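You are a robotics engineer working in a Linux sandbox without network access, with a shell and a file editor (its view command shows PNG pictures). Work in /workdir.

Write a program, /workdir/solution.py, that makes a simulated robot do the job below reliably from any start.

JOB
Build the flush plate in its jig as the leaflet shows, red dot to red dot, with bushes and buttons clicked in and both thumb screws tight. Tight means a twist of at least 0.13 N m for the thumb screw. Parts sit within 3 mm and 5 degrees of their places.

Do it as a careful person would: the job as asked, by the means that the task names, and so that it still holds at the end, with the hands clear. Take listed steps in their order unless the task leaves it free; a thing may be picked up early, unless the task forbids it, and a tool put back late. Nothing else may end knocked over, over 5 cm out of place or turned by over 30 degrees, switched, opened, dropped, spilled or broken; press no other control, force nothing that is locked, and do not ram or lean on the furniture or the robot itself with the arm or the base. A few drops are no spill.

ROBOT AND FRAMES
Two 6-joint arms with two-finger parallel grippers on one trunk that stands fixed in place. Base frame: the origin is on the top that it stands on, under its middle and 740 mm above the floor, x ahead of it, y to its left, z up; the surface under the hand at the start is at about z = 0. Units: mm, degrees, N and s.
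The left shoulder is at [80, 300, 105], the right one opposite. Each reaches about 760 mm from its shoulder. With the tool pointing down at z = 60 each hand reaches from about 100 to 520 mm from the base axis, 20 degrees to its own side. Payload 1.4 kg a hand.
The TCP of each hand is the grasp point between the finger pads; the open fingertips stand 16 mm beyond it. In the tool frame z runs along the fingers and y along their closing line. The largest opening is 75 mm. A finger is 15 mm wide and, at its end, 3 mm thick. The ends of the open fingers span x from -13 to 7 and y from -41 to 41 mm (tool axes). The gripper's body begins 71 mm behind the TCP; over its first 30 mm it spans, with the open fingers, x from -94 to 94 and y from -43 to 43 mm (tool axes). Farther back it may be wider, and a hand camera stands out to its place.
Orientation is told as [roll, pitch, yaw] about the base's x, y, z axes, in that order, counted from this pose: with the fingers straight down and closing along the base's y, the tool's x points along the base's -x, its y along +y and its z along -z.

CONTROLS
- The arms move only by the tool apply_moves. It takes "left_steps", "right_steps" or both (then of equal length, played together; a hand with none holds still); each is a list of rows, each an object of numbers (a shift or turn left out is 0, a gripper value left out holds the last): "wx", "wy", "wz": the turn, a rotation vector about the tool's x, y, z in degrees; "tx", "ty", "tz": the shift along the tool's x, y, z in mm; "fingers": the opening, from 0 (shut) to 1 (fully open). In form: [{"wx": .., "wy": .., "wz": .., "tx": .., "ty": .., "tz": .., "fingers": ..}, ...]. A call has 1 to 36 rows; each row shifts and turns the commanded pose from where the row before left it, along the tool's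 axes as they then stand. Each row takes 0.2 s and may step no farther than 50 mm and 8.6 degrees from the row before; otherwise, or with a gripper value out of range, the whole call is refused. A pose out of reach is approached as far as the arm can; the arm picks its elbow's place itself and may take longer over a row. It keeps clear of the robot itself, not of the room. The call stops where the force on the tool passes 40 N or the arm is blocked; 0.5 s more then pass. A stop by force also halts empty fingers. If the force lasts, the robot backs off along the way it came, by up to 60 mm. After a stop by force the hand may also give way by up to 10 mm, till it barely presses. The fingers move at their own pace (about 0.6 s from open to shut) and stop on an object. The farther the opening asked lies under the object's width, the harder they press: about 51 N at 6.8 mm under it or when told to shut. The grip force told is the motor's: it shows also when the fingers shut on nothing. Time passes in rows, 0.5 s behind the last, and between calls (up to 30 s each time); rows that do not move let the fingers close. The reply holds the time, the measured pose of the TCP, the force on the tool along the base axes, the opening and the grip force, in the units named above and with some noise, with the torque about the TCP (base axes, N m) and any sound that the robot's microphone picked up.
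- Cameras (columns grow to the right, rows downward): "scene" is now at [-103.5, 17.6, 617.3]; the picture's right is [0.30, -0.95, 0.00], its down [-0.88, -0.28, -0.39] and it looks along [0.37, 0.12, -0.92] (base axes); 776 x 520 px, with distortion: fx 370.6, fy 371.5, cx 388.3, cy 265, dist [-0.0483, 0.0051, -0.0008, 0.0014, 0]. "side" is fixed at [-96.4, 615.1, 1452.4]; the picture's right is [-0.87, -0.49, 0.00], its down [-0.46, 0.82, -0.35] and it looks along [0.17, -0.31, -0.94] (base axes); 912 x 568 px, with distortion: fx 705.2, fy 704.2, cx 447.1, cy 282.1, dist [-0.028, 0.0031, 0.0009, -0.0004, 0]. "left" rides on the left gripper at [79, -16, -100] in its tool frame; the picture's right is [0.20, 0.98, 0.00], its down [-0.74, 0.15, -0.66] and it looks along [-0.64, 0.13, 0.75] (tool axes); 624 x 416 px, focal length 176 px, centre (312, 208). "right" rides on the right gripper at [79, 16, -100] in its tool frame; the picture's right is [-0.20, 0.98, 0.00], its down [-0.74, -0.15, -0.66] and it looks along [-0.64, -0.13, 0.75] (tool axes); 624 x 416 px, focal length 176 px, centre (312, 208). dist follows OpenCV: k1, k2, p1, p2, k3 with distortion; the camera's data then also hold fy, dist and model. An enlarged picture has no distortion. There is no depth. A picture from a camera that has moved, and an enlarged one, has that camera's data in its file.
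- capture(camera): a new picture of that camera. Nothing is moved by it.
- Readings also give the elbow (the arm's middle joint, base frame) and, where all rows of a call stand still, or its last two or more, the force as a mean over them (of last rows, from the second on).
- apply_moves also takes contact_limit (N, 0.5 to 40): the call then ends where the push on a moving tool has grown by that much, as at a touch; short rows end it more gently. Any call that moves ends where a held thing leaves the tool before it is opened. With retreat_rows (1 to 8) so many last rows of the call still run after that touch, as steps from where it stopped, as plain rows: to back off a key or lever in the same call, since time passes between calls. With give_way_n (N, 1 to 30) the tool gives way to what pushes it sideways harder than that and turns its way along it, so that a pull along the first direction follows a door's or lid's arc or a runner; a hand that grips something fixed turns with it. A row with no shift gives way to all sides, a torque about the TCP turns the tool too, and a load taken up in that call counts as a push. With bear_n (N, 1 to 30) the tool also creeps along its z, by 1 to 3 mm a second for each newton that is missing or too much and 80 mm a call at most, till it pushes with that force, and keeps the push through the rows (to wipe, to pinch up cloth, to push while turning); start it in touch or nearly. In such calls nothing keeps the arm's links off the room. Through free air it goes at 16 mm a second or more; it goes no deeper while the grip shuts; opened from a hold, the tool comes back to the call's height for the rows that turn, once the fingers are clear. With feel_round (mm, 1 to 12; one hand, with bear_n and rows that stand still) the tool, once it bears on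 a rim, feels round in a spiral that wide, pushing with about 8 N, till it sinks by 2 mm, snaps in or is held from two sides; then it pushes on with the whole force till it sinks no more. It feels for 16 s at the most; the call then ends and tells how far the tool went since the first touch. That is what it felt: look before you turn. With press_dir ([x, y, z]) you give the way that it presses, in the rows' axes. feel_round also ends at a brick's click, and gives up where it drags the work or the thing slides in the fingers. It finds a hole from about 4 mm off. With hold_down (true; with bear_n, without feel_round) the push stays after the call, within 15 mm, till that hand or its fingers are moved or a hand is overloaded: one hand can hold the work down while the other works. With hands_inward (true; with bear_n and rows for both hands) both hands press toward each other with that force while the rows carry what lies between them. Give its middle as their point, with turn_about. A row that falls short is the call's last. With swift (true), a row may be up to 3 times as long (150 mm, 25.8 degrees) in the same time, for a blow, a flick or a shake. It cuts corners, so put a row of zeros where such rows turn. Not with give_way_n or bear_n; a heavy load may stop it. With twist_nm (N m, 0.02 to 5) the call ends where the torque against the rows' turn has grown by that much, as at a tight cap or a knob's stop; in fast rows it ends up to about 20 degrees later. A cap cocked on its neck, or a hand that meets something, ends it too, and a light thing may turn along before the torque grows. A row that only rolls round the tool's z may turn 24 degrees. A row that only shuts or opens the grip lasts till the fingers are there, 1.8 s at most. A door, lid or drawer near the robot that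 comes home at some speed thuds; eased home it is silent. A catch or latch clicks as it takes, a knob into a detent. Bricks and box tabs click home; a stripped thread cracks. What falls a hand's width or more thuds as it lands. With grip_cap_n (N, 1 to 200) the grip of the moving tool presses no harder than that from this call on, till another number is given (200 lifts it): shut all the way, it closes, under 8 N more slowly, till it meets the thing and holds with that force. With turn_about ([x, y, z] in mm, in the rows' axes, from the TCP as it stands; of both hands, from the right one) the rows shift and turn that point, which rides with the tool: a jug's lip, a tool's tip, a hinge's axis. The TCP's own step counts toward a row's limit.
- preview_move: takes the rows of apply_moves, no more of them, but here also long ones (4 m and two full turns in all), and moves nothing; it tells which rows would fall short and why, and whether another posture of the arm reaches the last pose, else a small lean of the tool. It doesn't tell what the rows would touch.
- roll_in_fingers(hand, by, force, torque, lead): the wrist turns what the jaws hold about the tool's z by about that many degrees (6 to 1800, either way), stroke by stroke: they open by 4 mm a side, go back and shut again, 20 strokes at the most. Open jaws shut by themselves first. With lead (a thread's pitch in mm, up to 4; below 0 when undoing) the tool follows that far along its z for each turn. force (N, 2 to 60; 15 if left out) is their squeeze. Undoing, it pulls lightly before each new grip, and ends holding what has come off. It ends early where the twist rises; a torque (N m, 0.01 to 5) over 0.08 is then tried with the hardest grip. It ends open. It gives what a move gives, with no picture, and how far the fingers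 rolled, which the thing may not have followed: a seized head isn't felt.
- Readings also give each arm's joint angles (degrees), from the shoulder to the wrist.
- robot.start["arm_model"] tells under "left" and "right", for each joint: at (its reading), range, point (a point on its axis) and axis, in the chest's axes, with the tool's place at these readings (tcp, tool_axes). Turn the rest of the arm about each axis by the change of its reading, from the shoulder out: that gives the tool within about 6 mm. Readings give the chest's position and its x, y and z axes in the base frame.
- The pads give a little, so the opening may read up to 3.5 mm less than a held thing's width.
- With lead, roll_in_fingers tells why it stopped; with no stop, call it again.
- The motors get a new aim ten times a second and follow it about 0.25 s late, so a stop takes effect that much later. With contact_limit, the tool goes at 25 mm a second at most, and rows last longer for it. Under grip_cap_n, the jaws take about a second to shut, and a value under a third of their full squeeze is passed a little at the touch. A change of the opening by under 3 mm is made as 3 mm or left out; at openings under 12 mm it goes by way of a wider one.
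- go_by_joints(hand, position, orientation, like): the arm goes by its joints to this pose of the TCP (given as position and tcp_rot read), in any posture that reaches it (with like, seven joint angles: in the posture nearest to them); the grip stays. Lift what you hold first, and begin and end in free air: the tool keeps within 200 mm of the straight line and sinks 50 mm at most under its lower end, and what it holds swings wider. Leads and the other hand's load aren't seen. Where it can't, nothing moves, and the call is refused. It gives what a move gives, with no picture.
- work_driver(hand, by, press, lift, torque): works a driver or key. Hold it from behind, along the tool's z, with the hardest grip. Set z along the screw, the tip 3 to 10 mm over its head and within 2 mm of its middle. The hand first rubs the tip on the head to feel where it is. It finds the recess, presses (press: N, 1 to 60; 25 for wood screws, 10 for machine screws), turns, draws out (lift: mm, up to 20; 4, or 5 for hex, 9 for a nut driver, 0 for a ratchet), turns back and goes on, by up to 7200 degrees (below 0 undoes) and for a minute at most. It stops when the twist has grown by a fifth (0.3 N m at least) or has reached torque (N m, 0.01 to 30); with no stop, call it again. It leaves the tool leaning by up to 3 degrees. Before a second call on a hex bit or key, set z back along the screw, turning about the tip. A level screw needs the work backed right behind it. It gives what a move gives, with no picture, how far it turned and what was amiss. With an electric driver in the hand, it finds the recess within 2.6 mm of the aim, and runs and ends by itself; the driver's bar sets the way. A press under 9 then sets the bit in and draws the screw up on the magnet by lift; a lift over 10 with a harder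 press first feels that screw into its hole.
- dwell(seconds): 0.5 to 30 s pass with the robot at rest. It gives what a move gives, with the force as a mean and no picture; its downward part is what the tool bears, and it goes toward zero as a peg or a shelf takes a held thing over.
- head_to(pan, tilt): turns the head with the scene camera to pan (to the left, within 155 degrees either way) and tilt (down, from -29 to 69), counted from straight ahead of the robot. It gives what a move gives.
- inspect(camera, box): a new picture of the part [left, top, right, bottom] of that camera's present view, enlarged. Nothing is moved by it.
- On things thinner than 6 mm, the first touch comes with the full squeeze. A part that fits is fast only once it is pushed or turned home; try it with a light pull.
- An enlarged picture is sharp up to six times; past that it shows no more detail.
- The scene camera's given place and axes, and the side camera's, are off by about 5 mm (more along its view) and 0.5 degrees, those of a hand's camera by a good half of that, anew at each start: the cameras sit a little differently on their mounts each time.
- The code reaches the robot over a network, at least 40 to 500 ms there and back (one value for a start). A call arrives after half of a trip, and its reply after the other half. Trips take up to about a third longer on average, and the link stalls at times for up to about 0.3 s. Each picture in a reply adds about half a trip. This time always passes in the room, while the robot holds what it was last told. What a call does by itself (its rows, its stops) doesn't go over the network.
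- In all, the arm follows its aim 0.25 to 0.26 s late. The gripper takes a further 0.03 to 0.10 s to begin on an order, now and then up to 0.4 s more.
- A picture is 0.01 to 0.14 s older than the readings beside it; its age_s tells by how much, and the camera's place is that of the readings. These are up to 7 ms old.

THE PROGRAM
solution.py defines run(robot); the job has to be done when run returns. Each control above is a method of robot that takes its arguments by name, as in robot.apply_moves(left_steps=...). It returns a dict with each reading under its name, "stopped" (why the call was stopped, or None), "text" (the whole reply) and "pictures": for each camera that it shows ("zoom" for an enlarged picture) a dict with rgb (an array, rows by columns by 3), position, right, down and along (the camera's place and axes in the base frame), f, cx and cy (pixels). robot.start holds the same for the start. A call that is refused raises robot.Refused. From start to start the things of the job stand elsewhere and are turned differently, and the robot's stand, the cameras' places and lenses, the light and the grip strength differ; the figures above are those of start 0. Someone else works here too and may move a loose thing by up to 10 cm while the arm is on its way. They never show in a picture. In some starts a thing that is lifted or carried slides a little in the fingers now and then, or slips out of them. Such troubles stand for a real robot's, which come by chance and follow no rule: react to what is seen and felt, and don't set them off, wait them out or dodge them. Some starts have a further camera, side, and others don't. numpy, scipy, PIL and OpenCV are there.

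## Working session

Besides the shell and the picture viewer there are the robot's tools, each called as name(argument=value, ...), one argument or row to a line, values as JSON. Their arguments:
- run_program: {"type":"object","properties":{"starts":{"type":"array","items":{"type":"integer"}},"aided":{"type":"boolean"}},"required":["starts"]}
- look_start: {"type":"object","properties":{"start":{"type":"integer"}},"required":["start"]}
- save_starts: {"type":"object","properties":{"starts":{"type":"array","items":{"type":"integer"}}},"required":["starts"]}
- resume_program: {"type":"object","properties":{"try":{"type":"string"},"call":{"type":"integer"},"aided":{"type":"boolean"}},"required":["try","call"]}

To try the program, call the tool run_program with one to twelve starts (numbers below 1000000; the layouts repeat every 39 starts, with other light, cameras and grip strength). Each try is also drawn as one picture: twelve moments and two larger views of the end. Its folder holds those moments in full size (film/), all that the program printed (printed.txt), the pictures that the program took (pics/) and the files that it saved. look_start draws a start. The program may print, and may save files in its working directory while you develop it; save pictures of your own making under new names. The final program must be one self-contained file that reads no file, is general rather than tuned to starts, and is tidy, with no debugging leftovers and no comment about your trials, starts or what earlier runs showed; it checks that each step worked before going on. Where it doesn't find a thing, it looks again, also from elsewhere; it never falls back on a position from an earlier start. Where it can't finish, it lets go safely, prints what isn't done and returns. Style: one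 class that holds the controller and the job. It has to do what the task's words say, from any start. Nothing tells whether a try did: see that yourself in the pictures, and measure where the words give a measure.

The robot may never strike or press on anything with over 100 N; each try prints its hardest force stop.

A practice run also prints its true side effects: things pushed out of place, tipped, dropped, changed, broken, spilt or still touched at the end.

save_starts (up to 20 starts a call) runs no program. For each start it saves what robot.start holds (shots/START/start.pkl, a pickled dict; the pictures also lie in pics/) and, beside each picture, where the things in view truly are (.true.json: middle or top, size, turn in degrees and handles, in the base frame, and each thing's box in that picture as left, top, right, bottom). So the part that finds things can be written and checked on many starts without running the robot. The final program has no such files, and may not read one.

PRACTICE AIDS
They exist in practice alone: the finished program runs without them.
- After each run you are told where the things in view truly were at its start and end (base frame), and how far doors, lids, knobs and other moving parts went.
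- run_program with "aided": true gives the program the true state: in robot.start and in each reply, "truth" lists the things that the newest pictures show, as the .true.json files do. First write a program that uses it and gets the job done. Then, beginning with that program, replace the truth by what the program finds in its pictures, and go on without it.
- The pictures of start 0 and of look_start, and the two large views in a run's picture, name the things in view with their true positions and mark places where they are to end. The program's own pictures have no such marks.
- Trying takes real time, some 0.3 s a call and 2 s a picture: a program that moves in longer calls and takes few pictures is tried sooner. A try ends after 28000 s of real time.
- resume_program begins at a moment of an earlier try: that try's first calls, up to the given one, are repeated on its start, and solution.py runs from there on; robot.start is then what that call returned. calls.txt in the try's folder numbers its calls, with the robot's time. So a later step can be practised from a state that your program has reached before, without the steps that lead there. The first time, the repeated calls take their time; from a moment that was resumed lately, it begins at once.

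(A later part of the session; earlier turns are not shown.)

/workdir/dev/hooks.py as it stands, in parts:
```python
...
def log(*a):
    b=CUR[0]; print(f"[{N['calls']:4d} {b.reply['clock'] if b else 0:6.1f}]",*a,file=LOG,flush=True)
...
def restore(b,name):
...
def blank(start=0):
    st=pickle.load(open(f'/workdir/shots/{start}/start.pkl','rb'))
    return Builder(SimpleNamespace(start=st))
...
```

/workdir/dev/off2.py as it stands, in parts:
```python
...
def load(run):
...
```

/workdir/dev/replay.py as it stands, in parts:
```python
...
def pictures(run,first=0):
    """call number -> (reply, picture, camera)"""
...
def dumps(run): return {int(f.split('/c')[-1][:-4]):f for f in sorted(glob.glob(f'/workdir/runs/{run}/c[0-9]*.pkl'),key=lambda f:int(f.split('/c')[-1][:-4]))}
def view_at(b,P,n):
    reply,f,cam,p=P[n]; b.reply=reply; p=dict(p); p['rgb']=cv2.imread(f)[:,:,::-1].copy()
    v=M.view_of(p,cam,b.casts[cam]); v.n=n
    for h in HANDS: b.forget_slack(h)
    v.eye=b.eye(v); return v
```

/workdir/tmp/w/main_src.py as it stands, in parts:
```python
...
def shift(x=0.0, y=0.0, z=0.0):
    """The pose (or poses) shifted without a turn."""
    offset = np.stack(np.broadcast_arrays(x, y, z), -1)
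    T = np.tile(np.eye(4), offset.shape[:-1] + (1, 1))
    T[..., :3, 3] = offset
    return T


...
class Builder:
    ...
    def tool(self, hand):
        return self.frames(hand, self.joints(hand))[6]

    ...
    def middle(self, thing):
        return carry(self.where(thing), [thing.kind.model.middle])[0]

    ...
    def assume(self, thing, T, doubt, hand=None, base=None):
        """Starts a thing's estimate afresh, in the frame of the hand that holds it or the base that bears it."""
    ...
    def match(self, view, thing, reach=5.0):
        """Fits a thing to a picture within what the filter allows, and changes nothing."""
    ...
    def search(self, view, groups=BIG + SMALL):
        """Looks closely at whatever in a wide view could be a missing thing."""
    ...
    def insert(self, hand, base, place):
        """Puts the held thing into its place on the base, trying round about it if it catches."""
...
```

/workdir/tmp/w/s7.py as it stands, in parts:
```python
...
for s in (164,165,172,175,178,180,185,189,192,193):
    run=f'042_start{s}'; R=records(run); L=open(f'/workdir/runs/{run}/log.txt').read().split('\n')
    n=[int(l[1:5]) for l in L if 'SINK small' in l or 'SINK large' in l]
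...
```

View /workdir/v/a.png

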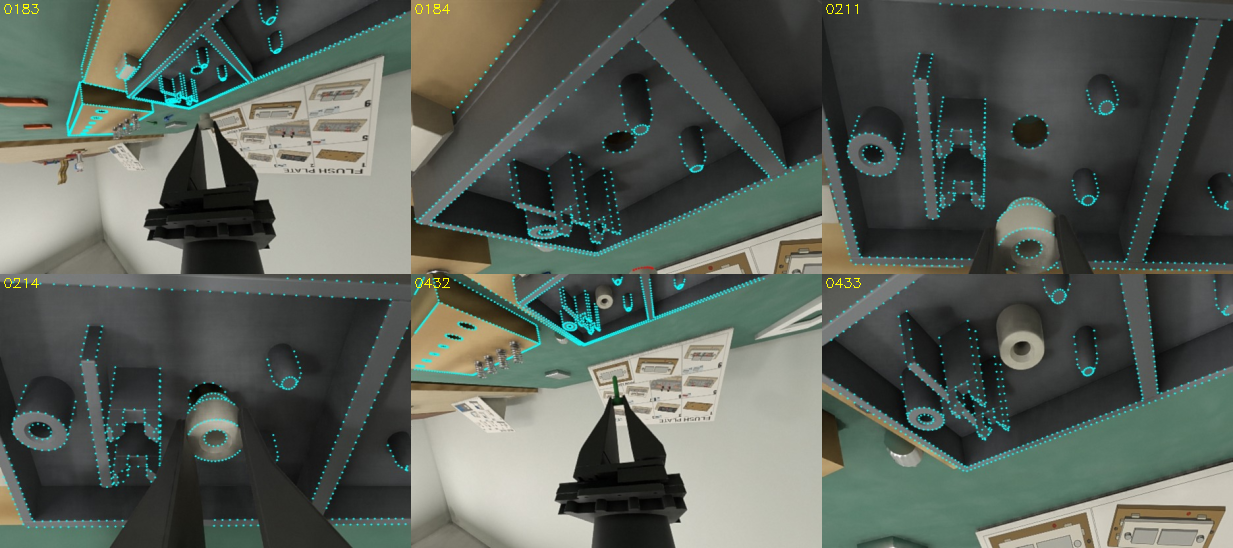

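```bash
cd /workdir/runs; for s in 164 165 172 175 178 180 185 189 192 193; do echo "== $s"; grep -E "PLAN|SHOVE |SETBACK" 042_start$s/log.txt | grep -B1 SETBACK | grep -v '^--' | cut -c1-200 | head -14; done
```

```text
== 164
== 165
[ 192  346.5] PLAN blue rod [ 236.9 -224.7   38.9] tilt 173.5 yaw -170.4 right cost 13.7 rise 6 w 14 q [ 46. -44. 153.  46. -29. -45.] tilt 39 via [ 340.  -241.6    7. ] tilt 80.0 yaw 90.0
[ 203  371.6] SETBACK put in a blue rod : the fingers have not got hold of the blue rod
== 172
[ 844 1467.9] PLAN small button [394.2 -94.8  -0.2] tilt 0.3 yaw 84.1 left cost 2.2 rise 6 w 59 q [-49.  51.  55.  60. -17. -45.] tilt 22 
[ 876 1504.0] SETBACK click in a large button : no finger reaches the large button
[ 880 1507.7] SETBACK click in a large button : no finger reaches the large button
[ 884 1510.8] SETBACK click in a large button : no finger reaches the large button
[ 888 1514.7] SETBACK click in a large button : no finger reaches the large button
[ 892 1517.9] SETBACK click in a large button : no finger reaches the large button
[ 896 1521.6] SETBACK click in a large button : no finger reaches the large button
[ 900 1525.4] SETBACK click in a large button : no finger reaches the large button
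== 175
== 178
[ 102  142.3] PLAN bush [282.2 -31.7   8. ] tilt 0.6 yaw 0.5 left cost 0.7 rise 6 w 18 q [-61.  30.  89.  62.  -9. -89.] tilt 8 
[ 181  253.2] SETBACK put in a bush : the bush does not go into its place
[ 549  660.7] SHOVE plate [715.5 394.7  -0.2] tilt 0.1 yaw -116.7 left cost 8.1 q [  9.  61.  45.  34.  -4. -30.] tilt 41 [695.1 404.3  19.5] -> [587.7 466.3  19.5]
[ 562  685.0] SETBACK put in a plate : something holds the left hand back
[ 691  869.0] PLAN screw [263.5 101.4  12. ] tilt 178.9 yaw 175.1 left cost 7.7 rise 20 w 6 q [-33.  -2. 131.  42. -36. -74.] tilt 37 via [338.5 442.6  11.1] tilt 90.0 yaw 120.0
[ 701  887.5] SETBACK put in a screw : the fingers have not got hold of the screw
== 180
== 185
== 189
== 192
[ 137  169.5] PLAN blue rod [ 160.4 -266.1    7. ] tilt 79.7 yaw 19.1 right cost 15.4 rise 6 w 14 q [ 18.   9. 132.  67.   1.   1.] tilt 27 
[ 150  185.8] SETBACK put in a blue rod : the fingers have not got hold of the blue rod
[ 153  189.2] SETBACK put in a blue rod : the right arm falls short
[ 409  502.8] PLAN plate [410.5 340.   -0.1] tilt 0.2 yaw -88.7 left cost 2.5 rise 6 w 10 q [  4.  14. 113.  39.  -1.  -2.] tilt 15 
[ 421  521.9] SETBACK put in a plate : stopped in row 6 (left hand): the held thing left the tool; the commanded pose is now the measured one
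[ 732 1151.0] PLAN small button [403.3  -4.4  -0.2] tilt 0.2 yaw 97.8 left cost 1.9 rise 6 w 59 q [-43.  38.  75.  55. -10. -38.] tilt 15 
[ 775 1199.1] SETBACK click in a small button : no finger reaches the small button
[ 779 1203.0] SETBACK click in a small button : no finger reaches the small button
[ 783 1207.0] SETBACK click in a small button : no finger reaches the small button
[ 787 1210.9] SETBACK click in a small button : no finger reaches the small button
== 193
[ 731 1290.5] SHOVE large button [526.8 201.8  -0.2] tilt 0.5 yaw 87.2 left cost 4.8 q [-15.  34.  93.  12.  13.   4.] tilt 43 [566.  194.2  18.6] -> [532.5 200.   18.6]
[ 732 1312.0] SETBACK put in a large button : the left arm falls short
[ 734 1314.1] SETBACK put in a large button : the left arm falls short
```

```bash
cd /workdir/runs; sed -n '/^\[ 19[2-9] /p;/^\[ 20[0-4] /p' 042_start165/log.txt | grep -vE "see . (jig|frame)" | cut -c1-175; sed -n '/^\[ 13[7-9] /p;/^\[ 14[0-9] /p;/^\[ 15[0-4] /p' 042_start192/log.txt | grep -vE "see . (jig|frame)" | cut -c1-250;  sed -n '/^\[ 69[1-9] /p;/^\[ 70[0-1] /p' 042_start178/log.txt | grep -vE "see . (jig|frame)" | cut -c1-175
```

```text
[ 192  346.5] see l bush  OK sup 0.89 seen 1.00 chi 0.1 d [-0.  -0.1  0.6  0.3  0.2 -0.1] [195.  117.5  21.6] tilt 0.3 yaw -89.9
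[ 192  346.5] DONE fit bush True [-0.2 -0.   0.2] tilt 0.3 yaw -0.1
[ 192  346.5] DUMP c192.pkl
[ 192  346.5] STEP fit blue rod
[ 192  346.5] PLAN blue rod [ 236.9 -224.7   38.9] tilt 173.5 yaw -170.4 right cost 13.7 rise 6 w 14 q [ 46. -44. 153.  46. -29. -45.] tilt 39 via [ 340.  -241.6    7. ] tilt 
[ 193  346.5]   apply l 16   -> [230.3 584.6 218.5] F [1.3 1.3 1.6] w 26.4 0.1  
[ 194  356.9]   apply r 13  f=75 -> [ 225.2 -211.   114.2] F [-0.3 -0.2 -0.5] w 75.0 0.0  
[ 195  360.7] see r rack  OK sup 0.96 seen 0.88 chi 1.2 d [-1.1  0.1 -0.  -0.4  0.2 -0.3] [ 182.4 -165.5   -0.1] tilt 0.2 yaw -87.8
[ 196  360.7] see r rack  OK sup 0.97 seen 0.86 chi 0.0 d [-0.1 -0.   0.  -0.   0.  -0. ] [ 182.5 -165.4   -0.1] tilt 0.2 yaw -87.8
[ 197  360.7] see r blue rod  OK sup 0.46 seen 1.00 chi 2.1 d [-1.8 -1.3  0.3  0.2 -0.6  0.4] [ 237.1 -224.9   38.8] tilt 174.0 yaw -170.6
[ 198  360.7]   apply r 1  f=38 -> [ 225.  -210.7  114. ] F [0.8 0.8 1.1] w 38.0 0.1  
[ 200  364.2]   apply r 1   -> [ 224.2 -211.1   98.1] F [1.1 0.6 2. ] w 38.0 0.1  
[ 201  365.7] see r blue rod  OK sup 0.47 seen 1.00 chi 0.9 d [-1.  -0.1  0.6 -0.2 -0.2  0.9] [ 237.2 -224.9   38.8] tilt 174.2 yaw -171.5
[ 202  365.7]   apply r 7 {'contact_limit': 12}  -> [ 224.7 -209.9   58.2] F [ 0.3 -0.4  1.5] w 38.0 0.1  
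[ 203  369.3]   apply r 1 {'grip_cap_n': 30} f=0 -> [ 225.4 -209.8   57.3] F [-1.   1.6  1.2] w 0.6 0.0  
[ 203  371.6] SETBACK put in a blue rod : the fingers have not got hold of the blue rod
[ 204  371.6]   apply r 1   -> [ 225.2 -209.8   57.5] F [0.3 2.  0.4] w 0.6 0.1  
[ 137  169.5] see r bush  OK sup 0.81 seen 0.71 chi 0.3 d [-0.4  0.1  0.1 -0.1  0.6  1.5] [244.6 167.6  21.7] tilt 0.5 yaw -88.3
[ 137  169.5] DONE fit bush True [-0.2  0.1  0.1] tilt 0.6 yaw 1.5
[ 137  169.5] DUMP c137.pkl
[ 137  169.5] STEP fit blue rod
[ 137  169.5] PLAN blue rod [ 160.4 -266.1    7. ] tilt 79.7 yaw 19.1 right cost 15.4 rise 6 w 14 q [ 18.   9. 132.  67.   1.   1.] tilt 27 
[ 138  169.5]   apply r 15  f=75 -> [ 201.  -249.7   74.7] F [0.2 1.1 0.3] w 74.5 0.0  
[ 139  174.9] see r rack  OK sup 0.94 seen 0.89 chi 4.6 d [ 2.4 -0.4  2.2 -0.1 -0.2  0.1] [215.7 -90.3   0. ] tilt 0.1 yaw -89.9
[ 140  174.9] see r blue rod  OK sup 0.84 seen 1.01 chi 4.1 d [-1.2 -0.5  0.7  0.5  1.   0.6] [ 160.7 -266.2    7. ] tilt 80.6 yaw 18.6
[ 141  174.9]   apply r 1  f=19 -> [ 199.4 -250.1   74.2] F [ 0.9 -0.2 -0.4] w 19.6 0.1  
[ 143  176.9]   apply r 6   -> [ 165.9 -261.2   38. ] F [0.6 0.4 1. ] w 19.6 0.0  
[ 144  178.9] see r blue rod  OK sup 0.79 seen 1.00 chi 1.0 d [-1.7  0.5 -0.7  0.1  0.1  0.8] [ 160.7 -266.2    7. ] tilt 80.5 yaw 18.6
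[ 145  178.9]   apply r 5 {'contact_limit': 12}  -> [ 166.6 -260.1   26.3] F [-1.7 -1.5  7.7] w 19.3 0.0  
[ 146  180.9]   apply r 1   -> [ 166.6 -260.5   26.4] F [-0.4 -1.   7.5] w 19.3 0.0  
[ 147  181.7]   apply r 1   -> [ 166.7 -260.7   25.4] F [ 3.5 -3.1 13.7] w 19.3 0.1  
[ 148  182.6]   apply r 1   -> [ 167.3 -260.5   24.5] F [ 1.4 -1.7 20.3] w 19.3 0.1  
[ 149  183.5]   apply r 1   -> [ 166.9 -260.5   24.1] F [ 1.  -3.2 21.9] w 19.3 0.0  
[ 150  184.3]   apply r 1 {'grip_cap_n': 30} f=0 -> [ 164.2 -254.    24.1] F [ 1.4 -0.1 23. ] w 0.0 16.5  
[ 150  185.8] SETBACK put in a blue rod : the fingers have not got hold of the blue rod
[ 151  185.8]   apply r 1  f=12 -> [ 165.6 -256.9   24.5] F [-0.2 -1.4 22.9] w 12.0 0.1  
[ 152  186.8]   apply r 1   -> [ 165.6 -256.9   24.5] F [-0.8 -2.4 22.7] w 12.0 0.0  
[ 153  187.7]   apply r 4   -> [ 174.2 -255.4   36.5] F [-2.1 -1.4 -0.3] w 12.0 0.0  
[ 153  189.2] SETBACK put in a blue rod : the right arm falls short
[ 154  189.2]   apply r 1   -> [ 174.4 -255.8   36.5] F [-0.9 -0.2 -1.1] w 12.0 0.0  
[ 691  869.0] recognise 691 [260. 102.] bush -> screw [263.4 101.3  12. ] tilt 179.0 yaw 172.7 screw:0.66(0.53,-1) spring:0.58(0.62,0) spring:0.58(0.61,0)
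[ 691  869.0] see l screw  OK sup 0.79 seen 0.78 chi 0.1 d [-0.2  0.2 -0.5  0.  -0.1 -2.5] [263.5 101.4  12. ] tilt 178.9 yaw 175.1
[ 691  869.0] PLAN screw [263.5 101.4  12. ] tilt 178.9 yaw 175.1 left cost 7.7 rise 20 w 6 q [-33.  -2. 131.  42. -36. -74.] tilt 37 via [338.5 442.6  11.1] tilt 90.0 yaw 120
[ 692  869.0]   apply l 8  f=75 -> [261.8  92.5  89.7] F [-3.8  2.1 -1.8] w 74.7 0.1  
[ 693  878.7] see l rack  OK sup 0.90 seen 0.96 chi 1.6 d [-0.   0.5 -0.5 -0.1  0.1  0.1] [159.9  -3.8   0.1] tilt 0.1 yaw -134.9
[ 693  878.7] see l plate  OK sup 0.88 seen 0.99 chi 3.0 d [ 0.3  0.2 -0.4  0.1 -0.   0. ] [407.1 200.4  33.7] tilt 0.3 yaw -135.2
[ 694  878.7] see l rack  OK sup 0.95 seen 0.96 chi 0.2 d [ 0.1  0.  -0.2 -0.  -0.   0. ] [159.9  -3.8   0.1] tilt 0.1 yaw -134.8
[ 695  878.7] see l screw  OK sup 0.72 seen 0.64 chi 0.9 d [-0.3  1.5 -1.2  0.   0.1  0.5] [263.6 101.5  12.1] tilt 179.0 yaw 174.7
[ 696  878.7]   apply l 1  f=30 -> [262.9  92.3  90.4] F [-0.4 -0.3  0.3] w 29.4 0.1  
[ 698  882.4]   apply l 4   -> [261.3  93.5  54.1] F [-0.1 -0.5  1.5] w 29.4 0.1  
[ 699  884.0] see l screw  OK sup 0.77 seen 0.38 chi 0.7 d [-0.1  0.9 -0.4  0.2 -0.1  0.2] [263.5 101.6  12.1] tilt 179.0 yaw 174.5
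[ 700  884.0]   apply l 5 {'contact_limit': 12}  -> [261.3  94.   33.4] F [-0.4 -0.5  1.1] w 29.4 0.1  
[ 701  886.0]   apply l 1 {'grip_cap_n': 30} f=0 -> [260.7  94.2  31.4] F [-1.4 -0.9  1.5] w 20.5 27.4  
[ 701  887.5] SETBACK put in a screw : the fingers have not got hold of the screw
```

```bash
cd /workdir/runs; sed -n '/^\[ 73[1-6] /p' 042_start193/log.txt | grep -vE "see . (jig|frame)" | cut -c1-330 | head -16; sed -n '/^\[ 55[0-9] /p;/^\[ 56[0-2] /p' 042_start178/log.txt | grep -vE " see " | cut -c1-200;  sed -n '/^\[ 11[4-9] /p;/^\[ 12[0-3] /p' 042_start178/log.txt | grep -vE "see . (jig|rack)" | cut -c1-170
```

```text
[ 731 1290.5] see l spring  OK sup 0.61 seen 1.00 chi 0.3 d [ 0.6  0.8 -1.   0.1 -0.3 -0.7] [262.2 289.6  21.6] tilt 0.2 yaw -90.7
[ 731 1290.5] DONE review lost []
[ 731 1290.5] DUMP c731.pkl
[ 731 1290.5] STEP fit large button
[ 731 1290.5] SHOVE large button [526.8 201.8  -0.2] tilt 0.5 yaw 87.2 left cost 4.8 q [-15.  34.  93.  12.  13.   4.] tilt 43 [566.  194.2  18.6] -> [532.5 200.   18.6]
[ 732 1290.5]   apply l 16  f=75 -> [583.3 195.6  92.7] F [-0.3  0.9  1.8] w 75.0 0.0  
[ 732 1312.0] SETBACK put in a large button : the left arm falls short
[ 733 1312.0]   apply l 1   -> [577.2 197.5  80.7] F [-2.6  1.1  0.2] w 75.0 0.1  
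[ 734 1313.0]   apply l 1   -> [567.8 200.2  82.4] F [-5.7  1.7 -3. ] w 75.0 0.1  
[ 734 1314.1] SETBACK put in a large button : the left arm falls short
[ 735 1314.1]   apply l 1   -> [567.8 199.9  82.7] F [-3.2  0.3  0.3] w 75.0 0.0  
[ 736 1315.2]   apply l 1   -> [567.2 199.3  99.9] F [-2.9  1.4 -1.8] w 75.0 0.0  
[ 550  660.7]   apply l 12  f=75 -> [693.1 408.5  78. ] F [12.8  1.9  1.8] w 74.7 0.0  
[ 553  670.8]   apply l 1 {'grip_cap_n': 15} f=8 -> [694.9 408.6  87.6] F [-12.   -2.4  -3.4] w 7.1 0.1  
[ 555  676.2]   apply l 6   -> [700.6 411.3  67.8] F [14.3  1.9  2. ] w 7.1 0.0  
[ 556  678.3]   apply l 1   -> [700.  407.1  63.1] F [ 2.2  1.3 -1.5] w 7.1 0.0  
[ 557  679.2]   apply l 1   -> [701.5 408.9  68.4] F [-6.5 -1.3 -1.6] w 7.1 0.0  
[ 558  680.0]   apply l 6 {'contact_limit': 12}  -> [700.8 408.1  65.7] F [-10.   -2.5  -2.2] w 7.1 0.1 stopped in row 2 (left hand): the force on the tool changed by as much as was asked; the command
[ 559  681.1]   apply l 4   -> [705.2 409.3  40.1] F [8.8 1.6 2.2] w 7.1 0.2  
[ 560  682.5]   apply l 1   -> [699.  408.6  33.5] F [11.   1.8  1. ] w 7.1 0.1  
[ 561  683.4]   apply l 1   -> [699.6 408.   32.8] F [5.5 1.2 1.5] w 7.1 0.1  
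[ 562  684.2]   apply l 1   -> [702.1 407.9  43.6] F [-13.1  -1.4  -1.4] w 7.1 0.1  
[ 562  685.0] SETBACK put in a plate : something holds the left hand back
[ 114  153.9] see l bush held OK sup 0.63 seen 0.67 chi 1.8 d [-0.5 -0.5 -0.4  1.  -1.7  0.2] [282.6 -29.8  22.9] tilt 2.4 yaw 2.8
[ 115  153.9]   apply l 28   -> [360.  147.7  89.4] F [-0.5 -0.6 -0.1] w 16.7 59.8  
[ 116  160.5] see l frame  OK sup 0.81 seen 0.65 chi 0.5 d [-0.1 -0.1 -0.1  0.  -0.1  0. ] [407.1 201.8  17.5] tilt 0.1 yaw -134.9
[ 117  160.5] see l frame  OK sup 0.75 seen 0.93 chi 0.5 d [-0.1 -0.1  0.3 -0.1  0.   0.1] [407.1 201.8  17.5] tilt 0.1 yaw -134.9
[ 117  160.5] see l bush held OK sup 0.61 seen 0.63 chi 2.6 d [-0.4 -0.3 -0.5 -0.8  0.3  0.1] [362.2 154.3  75.3] tilt 0.6 yaw -165.2
[ 117  160.5] TRUTH bush l est-true [ 0.1  0.6 -0.7] deep 0.9 side 0.3 tilt 2  0.6 
[ 118  160.5]   apply l 5   -> [359.7 152.2  49.9] F [-0.1 -0.9  0.6] w 16.7 60.0  
[ 119  162.9] see l frame  OK sup 0.72 seen 0.81 chi 0.3 d [ 0.   0.3 -0.3  0.1 -0.   0.1] [407.1 201.7  17.5] tilt 0.1 yaw -134.9
[ 119  162.9] see l bush held OK sup 0.64 seen 0.66 chi 0.8 d [-0.2 -0.1 -0.2  0.2 -0.   0.1] [361.9 159.1  36. ] tilt 0.6 yaw -165.0
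[ 119  162.9] TRUTH bush l est-true [-0.1  0.3 -1.1] deep 0.9 side 0.7 tilt 1  0.6 
[ 120  162.9]   apply l 1   -> [360.8 152.2  44.1] F [ 0.6 -1.3  1.5] w 16.7 59.7  
[ 121  164.1]   apply l 1   -> [358.6 150.6  44.5] F [ 1.4  0.  -1.4] w 16.7 60.1  
[ 122  165.0]   apply l 1   -> [361.3 151.   44.6] F [ 0.1  0.2 -0.7] w 16.7 60.0  
[ 123  165.9]   apply l 4   -> [361.1 150.5  41.3] F [ 1.4 -1.2  3.5] w 16.7 60.4  
```

```bash
cd /workdir/runs; sed -n '731,738p' 042_start193/calls.txt | cut -c1-300; python3 - <<'EOF'
import pickle,numpy as np
np.set_printoptions(precision=1,suppress=True,linewidth=200)
f=open('/workdir/runs/042_start193/rec.pkl','rb')
n=0
while True:
    try: k,kw,r=pickle.load(f)
    except Exception: break
    if k!='follow': n+=1
    if 718<=n<=738:
        if k=='follow': print('   F q0',kw['q0'],'l0',kw['l0'],'goal',kw['goal'],'q1',kw['q1'],'l1',kw['l1'])
        elif k=='apply_moves': print(n,len(kw['left_steps']),r['left_joint angles'],r['left_position'],r['clock'])
EOF
```

```text
731 1298.4 s inspect
732 1312.0 s apply_moves
733 1313.0 s apply_moves
734 1314.1 s apply_moves
735 1315.2 s apply_moves
736 1316.2 s apply_moves
737 1317.3 s apply_moves
738 1317.6 s capture
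718 5 [12.0, -19.9, 0.0, 124.0, 77.7, 87.3, 116.2] [240.2, 213.3, 113.0] 1286.1
   F q0 [-12.2 -18.7 133.7  65.4  -0.  117.8] l0 [-0.1  0.3 -0.   0.2  0.2 -0.3] goal [-12.2 -19.7 124.   76.1  -0.  117.7] q1 [-12.3 -19.9 124.2  76.1   0.1 117.9] l1 [ 0.2 -0.1 -0.4  0.2  0.  -0.5]
719 17 [-9.9, -15.3, 0.0, 110.0, 76.4, 87.0, -1.6] [251.7, 326.1, 155.1] 1290.5
   F q0 [-12.3 -19.9 124.2  76.1   0.1 117.9] l0 [ 0.1 -0.1 -0.2  0.2  0.  -0.3] goal [  9.3 -15.  110.   75.    0.    0. ] q1 [  9.7 -15.2 110.2  74.8  -0.3   0.1] l1 [-0.2  0.5 -0.4 -0.1  0.  -0.4]
732 16 [14.8, 29.3, 0.0, 84.1, 22.2, 101.6, 1.4] [583.3, 195.6, 92.7] 1312.0
   F q0 [  9.4 -16.1 110.4  74.9  -0.    0.5] l0 [-0.1  0.3 -0.2 -0.1  0.  -0.3] goal [-15.3  30.6  85.4  23.4  13.4   4.3] q1 [-15.4  28.5  84.4  20.6  14.6   3.5] l1 [-0.   2.4  0.7  2.5 -0.9  0.5]
733 1 [14.7, 30.1, 0.0, 84.5, 23.3, 101.6, 1.6] [577.2, 197.5, 80.7] 1313.0
   F q0 [-15.4  28.5  84.4  20.6  14.6   3.5] l0 [-0.   0.3  0.2  0.3 -0.3  0.3] goal [-15.4  28.5  84.4  20.6  14.6   3.5] q1 [-15.3  29.2  84.9  21.8  14.7   3.8] l1 [-0.1 -0.4 -0.2 -0.9 -0.3  0.1]
734 1 [14.6, 30.8, 0.0, 81.2, 29.8, 101.5, 1.6] [567.8, 200.2, 82.4] 1314.1
   F q0 [-15.3  29.2  84.9  21.8  14.7   3.8] l0 [-0.1 -0.4 -0.2 -0.9 -0.3  0.1] goal [-15.3  28.6  81.2  26.1  14.7   3.8] q1 [-15.3  29.8  81.6  28.3  14.5   3.8] l1 [-0.1 -1.6 -0.6 -2.  -0.2 -0. ]
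735 1 [14.7, 30.8, 0.0, 81.1, 30.0, 101.5, 1.7] [567.8, 199.9, 82.7] 1315.2
   F q0 [-15.3  29.8  81.6  28.3  14.5   3.8] l0 [-0.1 -0.3 -0.2 -0.3 -0.2 -0. ] goal [-15.3  29.8  81.6  28.3  14.5   3.8] q1 [-15.3  29.8  81.5  28.4  14.5   3.8] l1 [-0.1 -0.3 -0.2 -0.4 -0.2 -0. ]
736 1 [14.7, 30.9, 0.0, 76.6, 35.2, 101.2, 1.7] [567.2, 199.3, 99.9] 1316.2
   F q0 [-15.3  29.8  81.5  28.4  14.5   3.8] l0 [-0.1 -0.3 -0.2 -0.4 -0.2 -0. ] goal [-15.3  29.4  77.6  32.8  14.5   3.8] q1 [-15.3  30.   77.   33.6  14.3   3.9] l1 [-0.1 -0.8  0.3 -0.6  0.1 -0.2]
737 1 [14.6, 30.9, 0.0, 76.6, 35.1, 101.2, 1.7] [567.2, 199.5, 99.8] 1317.3
```

```bash
cd /workdir/runs; grep -hE "SINK (small|large)" 04[02]*/log.txt | cut -c15-130 | awk '{k=$3" "$4; print}' | head -70; awk '/STEP fit small button/{p=1} p' 042_start172/log.txt | grep -vE "see . (jig|rack|frame)" | cut -c1-150 | sed -n '14,52p'
```

```text
SINK large button True from [0.3 0.7 8.4] to [ 0.6 -0.3  4.3] early 4.5
SINK small button True from [-0.6  0.   8.9] to [-0.  -1.4  1.9] early 2.0
SINK large button True from [-0.2 -0.9  8.8] to [0.3 0.9 1.2] early 2.0
SINK small button True from [-0.2 -0.2  7.6] to [-1.1 -0.6  0.6] early 2.0
SINK large button True from [-0.7 -0.4  8.3] to [-0.1 -0.2  0.8] early 2.0
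SINK small button True from [-0.3  0.8  9.3] to [ 1.1 -0.3  2.2] early 4.5
SINK large button True from [-0.   0.3  7.9] to [ 0.2 -0.7  0.8] early 0.0
SINK small button True from [-0.   0.6  9.3] to [ 0.2 -0.4  0.4] early 0.0
SINK large button True from [-0.3  0.3  8.2] to [ 0.3  0.5 -0.1] early 1.0
SINK small button True from [0.  0.4 8.2] to [-0.   0.2  0.5] early 1.0
SINK large button True from [-0.7 -0.1  8.6] to [ 0.  -0.4  1.7] early 1.0
SINK small button True from [-0.5 -0.4  8. ] to [-0.2 -0.   1. ] early 2.0
SINK large button True from [-0.1  0.3  8.9] to [-0.2 -0.6  3. ] early 4.5
SINK small button True from [0.4 0.5 8.5] to [0.4 0.3 0.8] early 2.0
SINK large button True from [-0.4 -0.7  8.6] to [0.2 1.2 5.1] early 4.5
SINK small button True from [-1.  -0.4 10.4] to [-2.8 -2.4  4. ] early 1.0
SINK large button True from [-1.   0.1  8.2] to [ 0.3 -0.7  1.2] early 2.0
SINK small button False from [ 0.3  0.1 10.3] to [-0.5  1.2 10. ] early 0.0
SINK small button True from [-0.4 -0.6  7.7] to [-0.2  0.9  0.1] early 0.0
SINK large button False from [ 0.9  0.7 10.9] to [-0.6  5.5  7.9] early 1.0
SINK large button True from [-0.7  0.2  9. ] to [0.1 0.1 2. ] early 1.0
SINK small button False from [-0.4 -0.  10.7] to [-2.5  4.7  8.7] early 1.0
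SINK small button False from [ 0.1  0.6 10.9] to [-2.   3.   7.3] early 1.0
SINK small button False from [-0.7 -1.1  8.7] to [-1.5 -0.5  5.7] early 1.0
SINK small button True from [-0.1 -1.5  9.1] to [1.9 0.2 2. ] early 1.0
SINK large button True from [-0.2 -0.4  8.4] to [ 0.6 -0.2 -0.4] early 0.0
SINK small button True from [-0.5 -0.3  8.4] to [1.  0.8 0.8] early 0.0
SINK large button True from [2.6 0.7 9.6] to [ 0.8 -0.4  3.3] early 2.0
SINK small button True from [0.2 0.  9.2] to [-0.6 -0.2  1.4] early 2.0
SINK large button True from [-0.4 -0.6  7.8] to [ 0.1  0.7 -0.7] early 0.0
SINK small button True from [ 0.2  0.5 10.9] to [-0.5  0.8  3. ] early 2.0
SINK large button True from [-0.7  0.1  8.1] to [-0.8 -0.   1.4] early 1.0
SINK small button True from [ 1.8 -1.1 10. ] to [-1.4  0.3  2. ] early 4.5
SINK large button True from [-0.1 -0.4  8.1] to [ 0.5 -0.2  0.6] early 0.0
SINK small button True from [-0.4  0.2  8.9] to [ 0.1 -0.3 -0.5] early 1.0
[ 857 1482.0] see l small button held OK sup 0.82 seen 0.89 chi 0.9 d [-0.  -0.  -0.8  0.7 -0.2 -0.1] [395.5 -95.6  15.8] tilt 0.2 yaw 83.7
[ 858 1482.0]   apply l 11   -> [296.4 218.9 106. ] F [ 1.7 -1.   0.9] w 57.8 35.7  
[ 859 1485.2] see l plate  OK sup 0.89 seen 0.34 chi 0.6 d [-0.5 -0.  -0.  -0.  -0.   0. ] [294.2 279.3  33.8] tilt 0.1 yaw -89.4
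[ 860 1485.2] see l plate  OK sup 0.86 seen 0.34 chi 0.5 d [-0.1  0.  -0.2  0.1 -0.   0.1] [294.2 279.3  33.8] tilt 0.1 yaw -89.4
[ 860 1485.2] see l small button held OK sup 0.86 seen 0.87 chi 2.0 d [ 0.1  0.   0.  -0.6 -0.3  0.3] [295.3 218.9  78.6] tilt 0.4 yaw 90.3
[ 860 1485.2] TRUTH small button l est-true [ 0.1 -1.4 -0.3] deep 1.3 side 0.5 tilt 1  0.4 
[ 861 1485.2]   apply l 4   -> [295.8 218.7  78.3] F [0.2 1.3 0.5] w 57.8 35.8  
[ 862 1487.5]   apply l 1   -> [295.3 219.   78.5] F [-1.3 -0.3 -2. ] w 57.8 35.8  
[ 863 1488.4]   apply l 1   -> [296.2 218.3  82. ] F [-2.9 -0.7 -2.2] w 57.8 35.9  
[ 864 1489.3] see l plate  OK sup 0.87 seen 0.31 chi 0.3 d [ 0.2 -0.1 -0.2  0.  -0.1  0. ] [294.2 279.3  33.8] tilt 0.1 yaw -89.4
[ 864 1489.3] see l small button held OK sup 0.77 seen 0.88 chi 0.6 d [ 0.4  0.1  0.3  0.1  0.  -0.1] [295.2 218.8  54.7] tilt 0.3 yaw 90.4
[ 864 1489.3] TRUTH small button l est-true [-0.  -0.5 -0.2] deep 0.5 side 0.1 tilt 1  0.3 
[ 865 1489.3]   apply l 1   -> [297.5 218.2  80.2] F [2.5 1.  1.9] w 57.8 36.1  
[ 866 1490.6]   apply l 1   -> [296.2 218.1  79.7] F [1.7 0.2 5.7] w 57.8 35.9  
[ 867 1491.4]   apply l 1   -> [294.4 218.   79.4] F [1.1 0.8 6.3] w 57.8 35.4  
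[ 868 1492.3]   apply l 1   -> [294.8 218.9  78.7] F [-2.6 -0.2  7.2] w 57.8 35.7  
[ 869 1493.2]   apply l 1   -> [294.8 218.3  78.6] F [-1.5  0.1  8.6] w 57.8 35.5  
[ 870 1494.0]   apply l 4   -> [293.2 217.4  75. ] F [-0.1 -0.1 12.6] w 57.8 36.4  
[ 871 1495.5]   apply l 19   -> [293.  216.3  72.1] F [-2.2  1.1 10.6] w 57.8 36.0  
[ 871 1500.0] SINK small button True from [-1.  -0.4 10.4] to [-2.8 -2.4  4. ] early 1.0
[ 872 1500.0]   apply l 1   -> [292.9 216.   72.3] F [-4.1  1.   8.8] w 57.8 35.8  
[ 873 1500.9]   apply l 1  f=68 -> [293.3 216.   73.2] F [ 0.3 -0.5  0. ] w 67.8 0.0  
[ 874 1502.3]   apply l 5   -> [292.5 217.4 106.7] F [-0.8  0.2 -2.3] w 67.8 0.1  
[ 875 1504.0] see l plate  OK sup 0.94 seen 0.43 chi 0.6 d [ 0.1  0.2 -0.1 -0.1 -0.  -0.1] [294.3 279.3  33.8] tilt 0.1 yaw -89.4
[ 876 1504.0] see l small button  OK sup 0.36 seen 0.80 chi 6.7 d [ 2.5 -1.5 -0.4  4.1 -4.7 -0.7] [293.6 217.9  41.3] tilt 6.2 yaw -90.3
[ 876 1504.0] DONE fit small button False [ 1.4 -1.3  0.5] tilt 6.2 yaw -0.9
[ 876 1504.0] DUMP c876.pkl
[ 876 1504.0] STEP click large button
[ 876 1504.0] SETBACK click in a large button : no finger reaches the large button
[ 877 1504.0]   apply l 1   -> [292.6 217.5 106.7] F [-0.4 -0.3 -0.2] w 67.8 0.1  
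[ 878 1505.8]   apply l 1   -> [291.9 218.3 125.3] F [-0.8 -1.3 -1.6] w 67.8 0.1  
[ 879 1506.6]   apply l 1  f=75 -> [292.6 218.3 126.6] F [ 0.3  0.3 -1.2] w 74.8 0.0  
[ 880 1507.7] see l plate  OK sup 0.92 seen 0.48 chi 0.4 d [ 0.   0.1 -0.1 -0.1 -0.  -0. ] [294.3 279.2  33.8] tilt 0.1 yaw -89.4
[ 880 1507.7] STEP click large button
[ 880 1507.7] SETBACK click in a large button : no finger reaches the large button
[ 881 1507.7]   apply l 1   -> [292.6 218.3 126.6] F [ 0.   0.2 -1.7] w 74.8 0.1  
[ 882 1509.1]   apply l 1   -> [294.4 218.6 147.3] F [-3.8 -0.3 -2.5] w 74.8 0.0  
[ 883 1510.0]   apply l 1  f=75 -> [294.7 218.4 148.2] F [-1.8 -0.2 -1.5] w 74.8 0.0  
[ 884 1510.8] see l plate  OK sup 0.96 seen 0.50 chi 0.3 d [ 0.1  0.  -0.1 -0.  -0.   0. ] [294.3 279.2  33.8] tilt 0.1 yaw -89.4
```

```bash
cd /workdir; cat dev/replay.py; grep -n "built" src/*.py | cut -c1-160
```

```text
import sys; sys.path.insert(0,'/workdir/dev')
from hooks import *
import glob
def records(run):
    F=open(f'/workdir/runs/{run}/rec.pkl','rb'); out=[]
    while True:
        try: e=pickle.load(F)
        except Exception: return out
        if e[0]!='follow': out.append(e)
def pictures(run,first=0):
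    """call number -> (reply, picture, camera)"""
    R=records(run); files=[f for f in sorted(glob.glob(f'/workdir/runs/{run}/pics/*.png'),key=lambda f:int(f.split('/')[-1].split('_')[0])) if '/000_' not in f]
    out={}; reply=None; k=0
    for n,(name,kw,r) in enumerate(R,first+1):
        if 'left_position' in r and name not in('capture','inspect'): reply=r
        if name in('capture','inspect'):
            p=list(r['pictures'].values())[0]
            for j in range(k,min(k+3,len(files))):
                js=json.load(open(files[j][:-4]+'.json'))
                if abs(js['f']-p['f'])<.2 and abs(js['cx']-p['cx'])<.2 and norm(np.array(js['position'])-p['position'])<.3:
                    out[n]=(reply,files[j],kw['camera'],p); k=j+1; break
    return out
def dumps(run): return {int(f.split('/c')[-1][:-4]):f for f in sorted(glob.glob(f'/workdir/runs/{run}/c[0-9]*.pkl'),key=lambda f:int(f.split('/c')[-1][:-4]))}
def view_at(b,P,n):
    reply,f,cam,p=P[n]; b.reply=reply; p=dict(p); p['rgb']=cv2.imread(f)[:,:,::-1].copy()
    v=M.view_of(p,cam,b.casts[cam]); v.n=n
    for h in HANDS: b.forget_slack(h)
    v.eye=b.eye(v); return v
src/e_class.py:7:        self.things = [SimpleNamespace(name=name, kind=KINDS[name], T=None, hand=None, base=None, built=False,
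src/e_class.py:235:        if fit.support < thing.kind.support - 0.12 * (thing.built or bool(thing.hand)) or fit.x @ fit.x > 60:
src/e_class.py:242:        marks = [thing for thing in self.known() if thing.name in ("jig", "rack") or thing.built]
src/e_class.py:396:                    if thing.built or thing.hand:
src/g_job.py:26:                and not (other.built or other.base)
src/g_job.py:339:            found = [thing for thing in self.known() if thing.name == name and not thing.built]
src/g_job.py:360:        """Takes a part as built if it sits in its place, as seen from where the hand is or from elsewhere."""
src/g_job.py:366:            thing.built = True
src/g_job.py:371:        step.thing, step.fast, thing.built, thing.T = None, False, False, None
src/g_job.py:461:        print("Not done: " + ", ".join(jobs) if jobs else "The flush plate is built.")
```

```bash
cd /workdir/tmp/w; cat > s1.py <<'EOF'
import sys; sys.path.insert(0,'/workdir/dev')
from replay import *
import re
for run in sys.argv[1:]:
    P=pictures(run); D=dumps(run); s=int(run.split('start')[1])
    for l in open(f'/workdir/runs/{run}/log.txt'):
        m=re.match(r'\[ *(\d+) .*DONE (fit|click) (.*?) (True|False)',l)
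        if not m or int(m[1]) not in P or int(m[1]) not in D: continue
        n=int(m[1]); b=blank(s%39); restore(b,D[n]); v=view_at(b,P,n)
        c=[st for g in b.stages for st in g if st.name==m[3] and st.thing]
        st=min(c,key=lambda st:norm((b.middle(st.thing)-b.tool(v.camera)[:3,3])[:2])); t=st.thing; slack=7*(st.name=='screw'); out=[]
        for up,d in((0,1.5),(5,5)):
            b.assume(t,shift(z=up)@st.place,(d,d,d+slack/2,*[2*d]*3),base=st.base)
            f=b.match(v,t,d+2.5+slack/2); off=inv(st.base.T@st.place)@f.T
            ray=(inv(f.T)@v.eye)[:3,3]; beside=off[:3,3]-(0,0,np.clip(off[2,3],-slack,0)); un=ray*np.clip(beside@ray/(ray@ray),-.015,.015)
            out.append((f.support,norm(beside-un),np.degrees(np.arccos(min(1,off[2,2]))),off[:3,3]))
        print(s,n,st.name.replace(' ','_'),' | '.join('%.2f %.1f %.1f %s'%o for o in out),'FLAG' if out[1][0]>out[0][0]+.06 or out[0][0]<.5 else '',flush=True)
EOF
(timeout 560 python3 s1.py 042_start{172,192,178,165,175,180} > s1a.txt 2>&1 &) ; timeout 560 python3 s1.py 042_start{189,193,164,185,158} 040_start{118,120} > s1b.txt 2>&1; sleep 5; cat s1a.txt s1b.txt | wc -l; grep -h FLAG s1a.txt s1b.txt | cut -c1-150
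```

```text
227
172 432 spring 0.57 0.8 3.4 [-0.8 -0.8 -0.8] | 0.64 1.3 1.4 [-0.9 -1.7 -2.6] FLAG
172 844 large_button 0.68 1.0 3.8 [-1.9 -0.7  1.9] | 0.76 1.5 1.4 [-0.2 -1.   3. ] FLAG
172 876 small_button 0.35 2.1 6.3 [ 2.3 -1.2 -0.4] | 0.63 9.5 5.4 [ 3.5 -4.5  8.3] FLAG
178 251 bush 0.85 0.4 0.9 [-0.2  0.1  0.3] | 0.91 0.3 0.3 [ 0.8 -0.3  1.3] FLAG
165 147 bush 0.82 0.1 0.5 [ 0.2  0.  -0.2] | 0.92 0.0 0.7 [-0.1  0.   0.3] FLAG
175 133 bush 0.87 0.0 0.9 [-0.5 -0.3  1.1] | 0.94 0.1 1.2 [-0.7 -0.3  1.3] FLAG
175 884 small_button 0.61 0.2 1.6 [-1.2 -0.  -2. ] | 0.68 1.8 2.4 [-0.3  0.6  3.4] FLAG
189 776 large_button 0.68 0.9 1.3 [-0.3  0.7 -1.4] | 0.74 0.7 1.2 [-0.2  0.7 -1.1] FLAG
193 104 bush 0.84 0.1 0.8 [-0.4 -0.2  0.9] | 0.90 0.0 1.2 [-0.6 -0.2  1.1] FLAG
193 138 bush 0.83 0.3 0.2 [ 0.2 -0.1  0.6] | 0.89 0.2 0.2 [0.6 0.  1.1] FLAG
164 146 bush 0.88 0.2 0.1 [-0.  -0.1  0.4] | 0.95 0.1 0.8 [ 0.3 -0.1  0.9] FLAG
118 183 blue_rod 0.83 0.3 1.4 [-0.3  0.   2. ] | 0.97 0.4 1.5 [-0.4  0.1  1.9] FLAG
```

```bash
cd /workdir/tmp/w; cat s1a.txt s1b.txt | python3 -c "
import sys,collections,numpy as np
D=collections.defaultdict(list)
for l in sys.stdin:
    a,b=l.split(' | '); a=a.split(); b=b.split()
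    D[a[2]].append([float(x) for x in a[3:6]+b[:3]])
for k,v in D.items():
    v=np.array(v); print(k,len(v),'tight sup min/med',v[:,0].min(),np.median(v[:,0]),'off max',v[:,1].max(),'tilt max',v[:,2].max(),'| wide sup',v[:,3].min(),np.median(v[:,3]),'off',np.sort(v[:,4])[-3:],'tilt',np.sort(v[:,5])[-3:],'gain max',np.sort(v[:,3]-v[:,0])[-2:].round(2))
"
```

```text
frame 13 tight sup min/med 0.68 0.76 off max 0.7 tilt max 0.7 | wide sup 0.72 0.76 off [0.6 0.7 0.7] tilt [0.2 0.3 0.4] gain max [0.01 0.04]
bush 28 tight sup min/med 0.79 0.88 off max 0.8 tilt max 1.1 | wide sup 0.79 0.915 off [0.3 0.8 0.8] tilt [1.2 1.2 1.2] gain max [0.07 0.1 ]
blue_rod 13 tight sup min/med 0.8 0.9 off max 0.8 tilt max 2.3 | wide sup 0.4 0.91 off [ 0.9  1.8 10.9] tilt [2.4 6.7 8.3] gain max [0.05 0.14]
green_rod 13 tight sup min/med 0.84 0.9 off max 0.6 tilt max 2.5 | wide sup 0.26 0.89 off [0.5 0.6 5.5] tilt [2.2 2.2 4.7] gain max [0.02 0.04]
rocker 26 tight sup min/med 0.61 0.72 off max 1.9 tilt max 5.5 | wide sup 0.49 0.705 off [3.3 6.1 6.5] tilt [7.2 7.2 7.6] gain max [0.02 0.04]
spring 52 tight sup min/med 0.53 0.64 off max 4.9 tilt max 4.5 | wide sup 0.48 0.62 off [4.1 4.1 4.4] tilt [ 9.6  9.6 10.2] gain max [0.05 0.07]
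plate 13 tight sup min/med 0.84 0.89 off max 0.8 tilt max 0.5 | wide sup 0.84 0.9 off [0.7 0.7 0.8] tilt [0.3 0.4 0.5] gain max [0.01 0.01]
screw 24 tight sup min/med 0.56 0.69 off max 1.1 tilt max 2.4 | wide sup 0.17 0.62 off [14.8 15.4 16. ] tilt [14.6 18.2 18.9] gain max [0.02 0.02]
large_button 23 tight sup min/med 0.56 0.72 off max 1.6 tilt max 3.8 | wide sup 0.56 0.74 off [1.2 1.5 1.6] tilt [2.2 2.4 2.6] gain max [0.06 0.08]
small_button 22 tight sup min/med 0.35 0.675 off max 3.4 tilt max 6.3 | wide sup 0.54 0.645 off [4.2 9.2 9.5] tilt [ 7.8  8.1 12.5] gain max [0.07 0.28]
```

```bash
cd /workdir/runs; grep -hE "SINK" 04[02]*/log.txt | python3 -c "
import sys,re,collections,numpy as np
D=collections.defaultdict(list)
for l in sys.stdin:
    m=re.search(r'SINK (.*) (True|False) from \[(.*)\] to \[(.*)\] early (.*)',l)
    z=float(m[4].split()[2]); e=float(m[5])
    D[m[1].split()[-1],m[2]].append((z,e))
for k,v in sorted(D.items()):
    v=np.array(v); i=np.argsort(-(v[:,0]-v[:,1]) if k[1]=='True' else v[:,0])[:7]; print(k,len(v),' '.join('%.1f/%.0f'%tuple(x) for x in v[i]))
"
```

```text
('bush', 'False') 62 2.1/0 2.2/0 2.2/0 2.3/0 2.5/0 2.5/0 2.9/0
('bush', 'True') 42 2.6/0 1.9/0 1.8/0 1.8/0 1.8/0 1.7/0 1.5/0
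('button', 'False') 5 5.7/1 7.3/1 7.9/1 8.7/1 10.0/0
('button', 'True') 30 4.0/1 3.3/2 2.0/1 2.0/1 3.0/2 0.8/0 0.8/0
('frame', 'False') 11 3.9/0 4.5/0 4.8/0 5.1/0 5.2/0 5.2/0 5.4/0
('frame', 'True') 23 0.9/0 0.8/0 0.8/0 0.5/0 0.3/0 0.1/0 0.0/0
('plate', 'False') 2 6.5/0 7.2/0
('plate', 'True') 16 4.0/0 1.8/0 1.2/0 0.9/0 0.7/0 0.6/0 0.5/0
('rocker', 'False') 38 2.3/0 2.4/0 2.5/0 2.5/0 2.7/0 2.7/0 2.9/0
('rocker', 'True') 33 2.2/0 1.8/0 1.4/0 1.4/0 1.3/0 1.2/0 1.1/0
('rod', 'False') 1 15.0/6
('rod', 'True') 35 7.2/6 12.8/12 15.1/14 12.6/12 11.9/12 14.4/14 11.9/12
('screw', 'False') 4 10.5/0 11.5/2 11.6/2 11.7/0
('screw', 'True') 30 2.1/0 1.7/0 2.7/2 0.7/0 0.4/0 0.3/0 0.2/0
('spring', 'False') 9 2.2/0 2.3/0 2.3/0 2.3/0 2.5/0 2.9/0 16.6/0
('spring', 'True') 64 1.8/0 1.7/0 1.7/0 1.6/0 1.5/0 1.5/0 1.5/0
```

```bash
cd /workdir/runs; grep -E "recognise" 042_start182/log.txt | grep -E "\[ ?4[5-9][0-9]\. +-6[3-9][0-9]\.\]" | cut -c1-190 | head -8;  grep -E "recognise" 042_start158/log.txt | grep -E "\[ ?5[0-6][0-9]\. +-(6[7-9]|7[0-4])[0-9]\.\]" | cut -c1-190 | head -8; for s in 164 165 172 175 178 180 185 189 192 193; do grep "DONE survey" 042_start$s/log.txt; done
```

```text
[  85  154.7] recognise 84 [ 460. -680.] frame -> None  small button:0.55(0.32,1) small button:0.55(0.31,1) small button:0.55(0.30,1)
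[  90  168.1] recognise 90 [ 480. -645.] frame -> None  small button:0.63(0.48,1) small button:0.62(0.44,1) large button:0.60(0.42,1)
[  94  179.4] recognise 94 [ 480. -640.] frame -> None  small button:0.59(0.26,1) small button:0.58(0.27,1) small button:0.57(0.27,1)
[ 188  328.3] recognise 188 [ 470. -665.] frame -> None  small button:0.52(0.50,1) small button:0.51(0.46,1) small button:0.50(0.50,1)
[ 254  443.9] recognise 254 [ 480. -670.] frame -> small button [ 475.  -660.1   -0.2] tilt 0.0 yaw 45.7 small button:0.83(0.68,1) small button:0.79(0.60,1) small button:0.79(0.59,1)
[ 760 1321.5] recognise 760 [ 490. -698.] bush -> None  spring:0.55(0.30,0) spring:0.51(0.30,0) spring:0.45(0.29,0)
[  32   75.0] recognise 32 [ 558. -702.] bush -> None  spring:0.39(0.44,0) spring:0.39(0.42,0) spring:0.37(0.43,0)
[  77  151.1] recognise 76 [ 505. -720.] frame -> None  small button:0.58(0.35,1) small button:0.57(0.34,1) small button:0.52(0.34,1)
[  79  151.1] recognise 79 [ 506. -726.] bush -> None  spring:0.40(0.41,0) spring:0.38(0.42,0) spring:0.37(0.41,0)
[ 397  652.3] recognise 397 [ 505. -705.] frame -> None  small button:0.48(0.37,1) large button:0.46(0.28,1) large button:0.42(0.28,1)
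[  52  132.0] DONE survey lost []
[  88  206.8] DONE survey lost []
[  71  155.6] DONE survey lost ['frame']
[  70  161.8] DONE survey lost []
[  34   64.6] DONE survey lost []
[  72  187.2] DONE survey lost []
[  35   49.8] DONE survey lost []
[  53  117.1] DONE survey lost []
[  28   40.8] DONE survey lost []
[  34   55.9] DONE survey lost []
```

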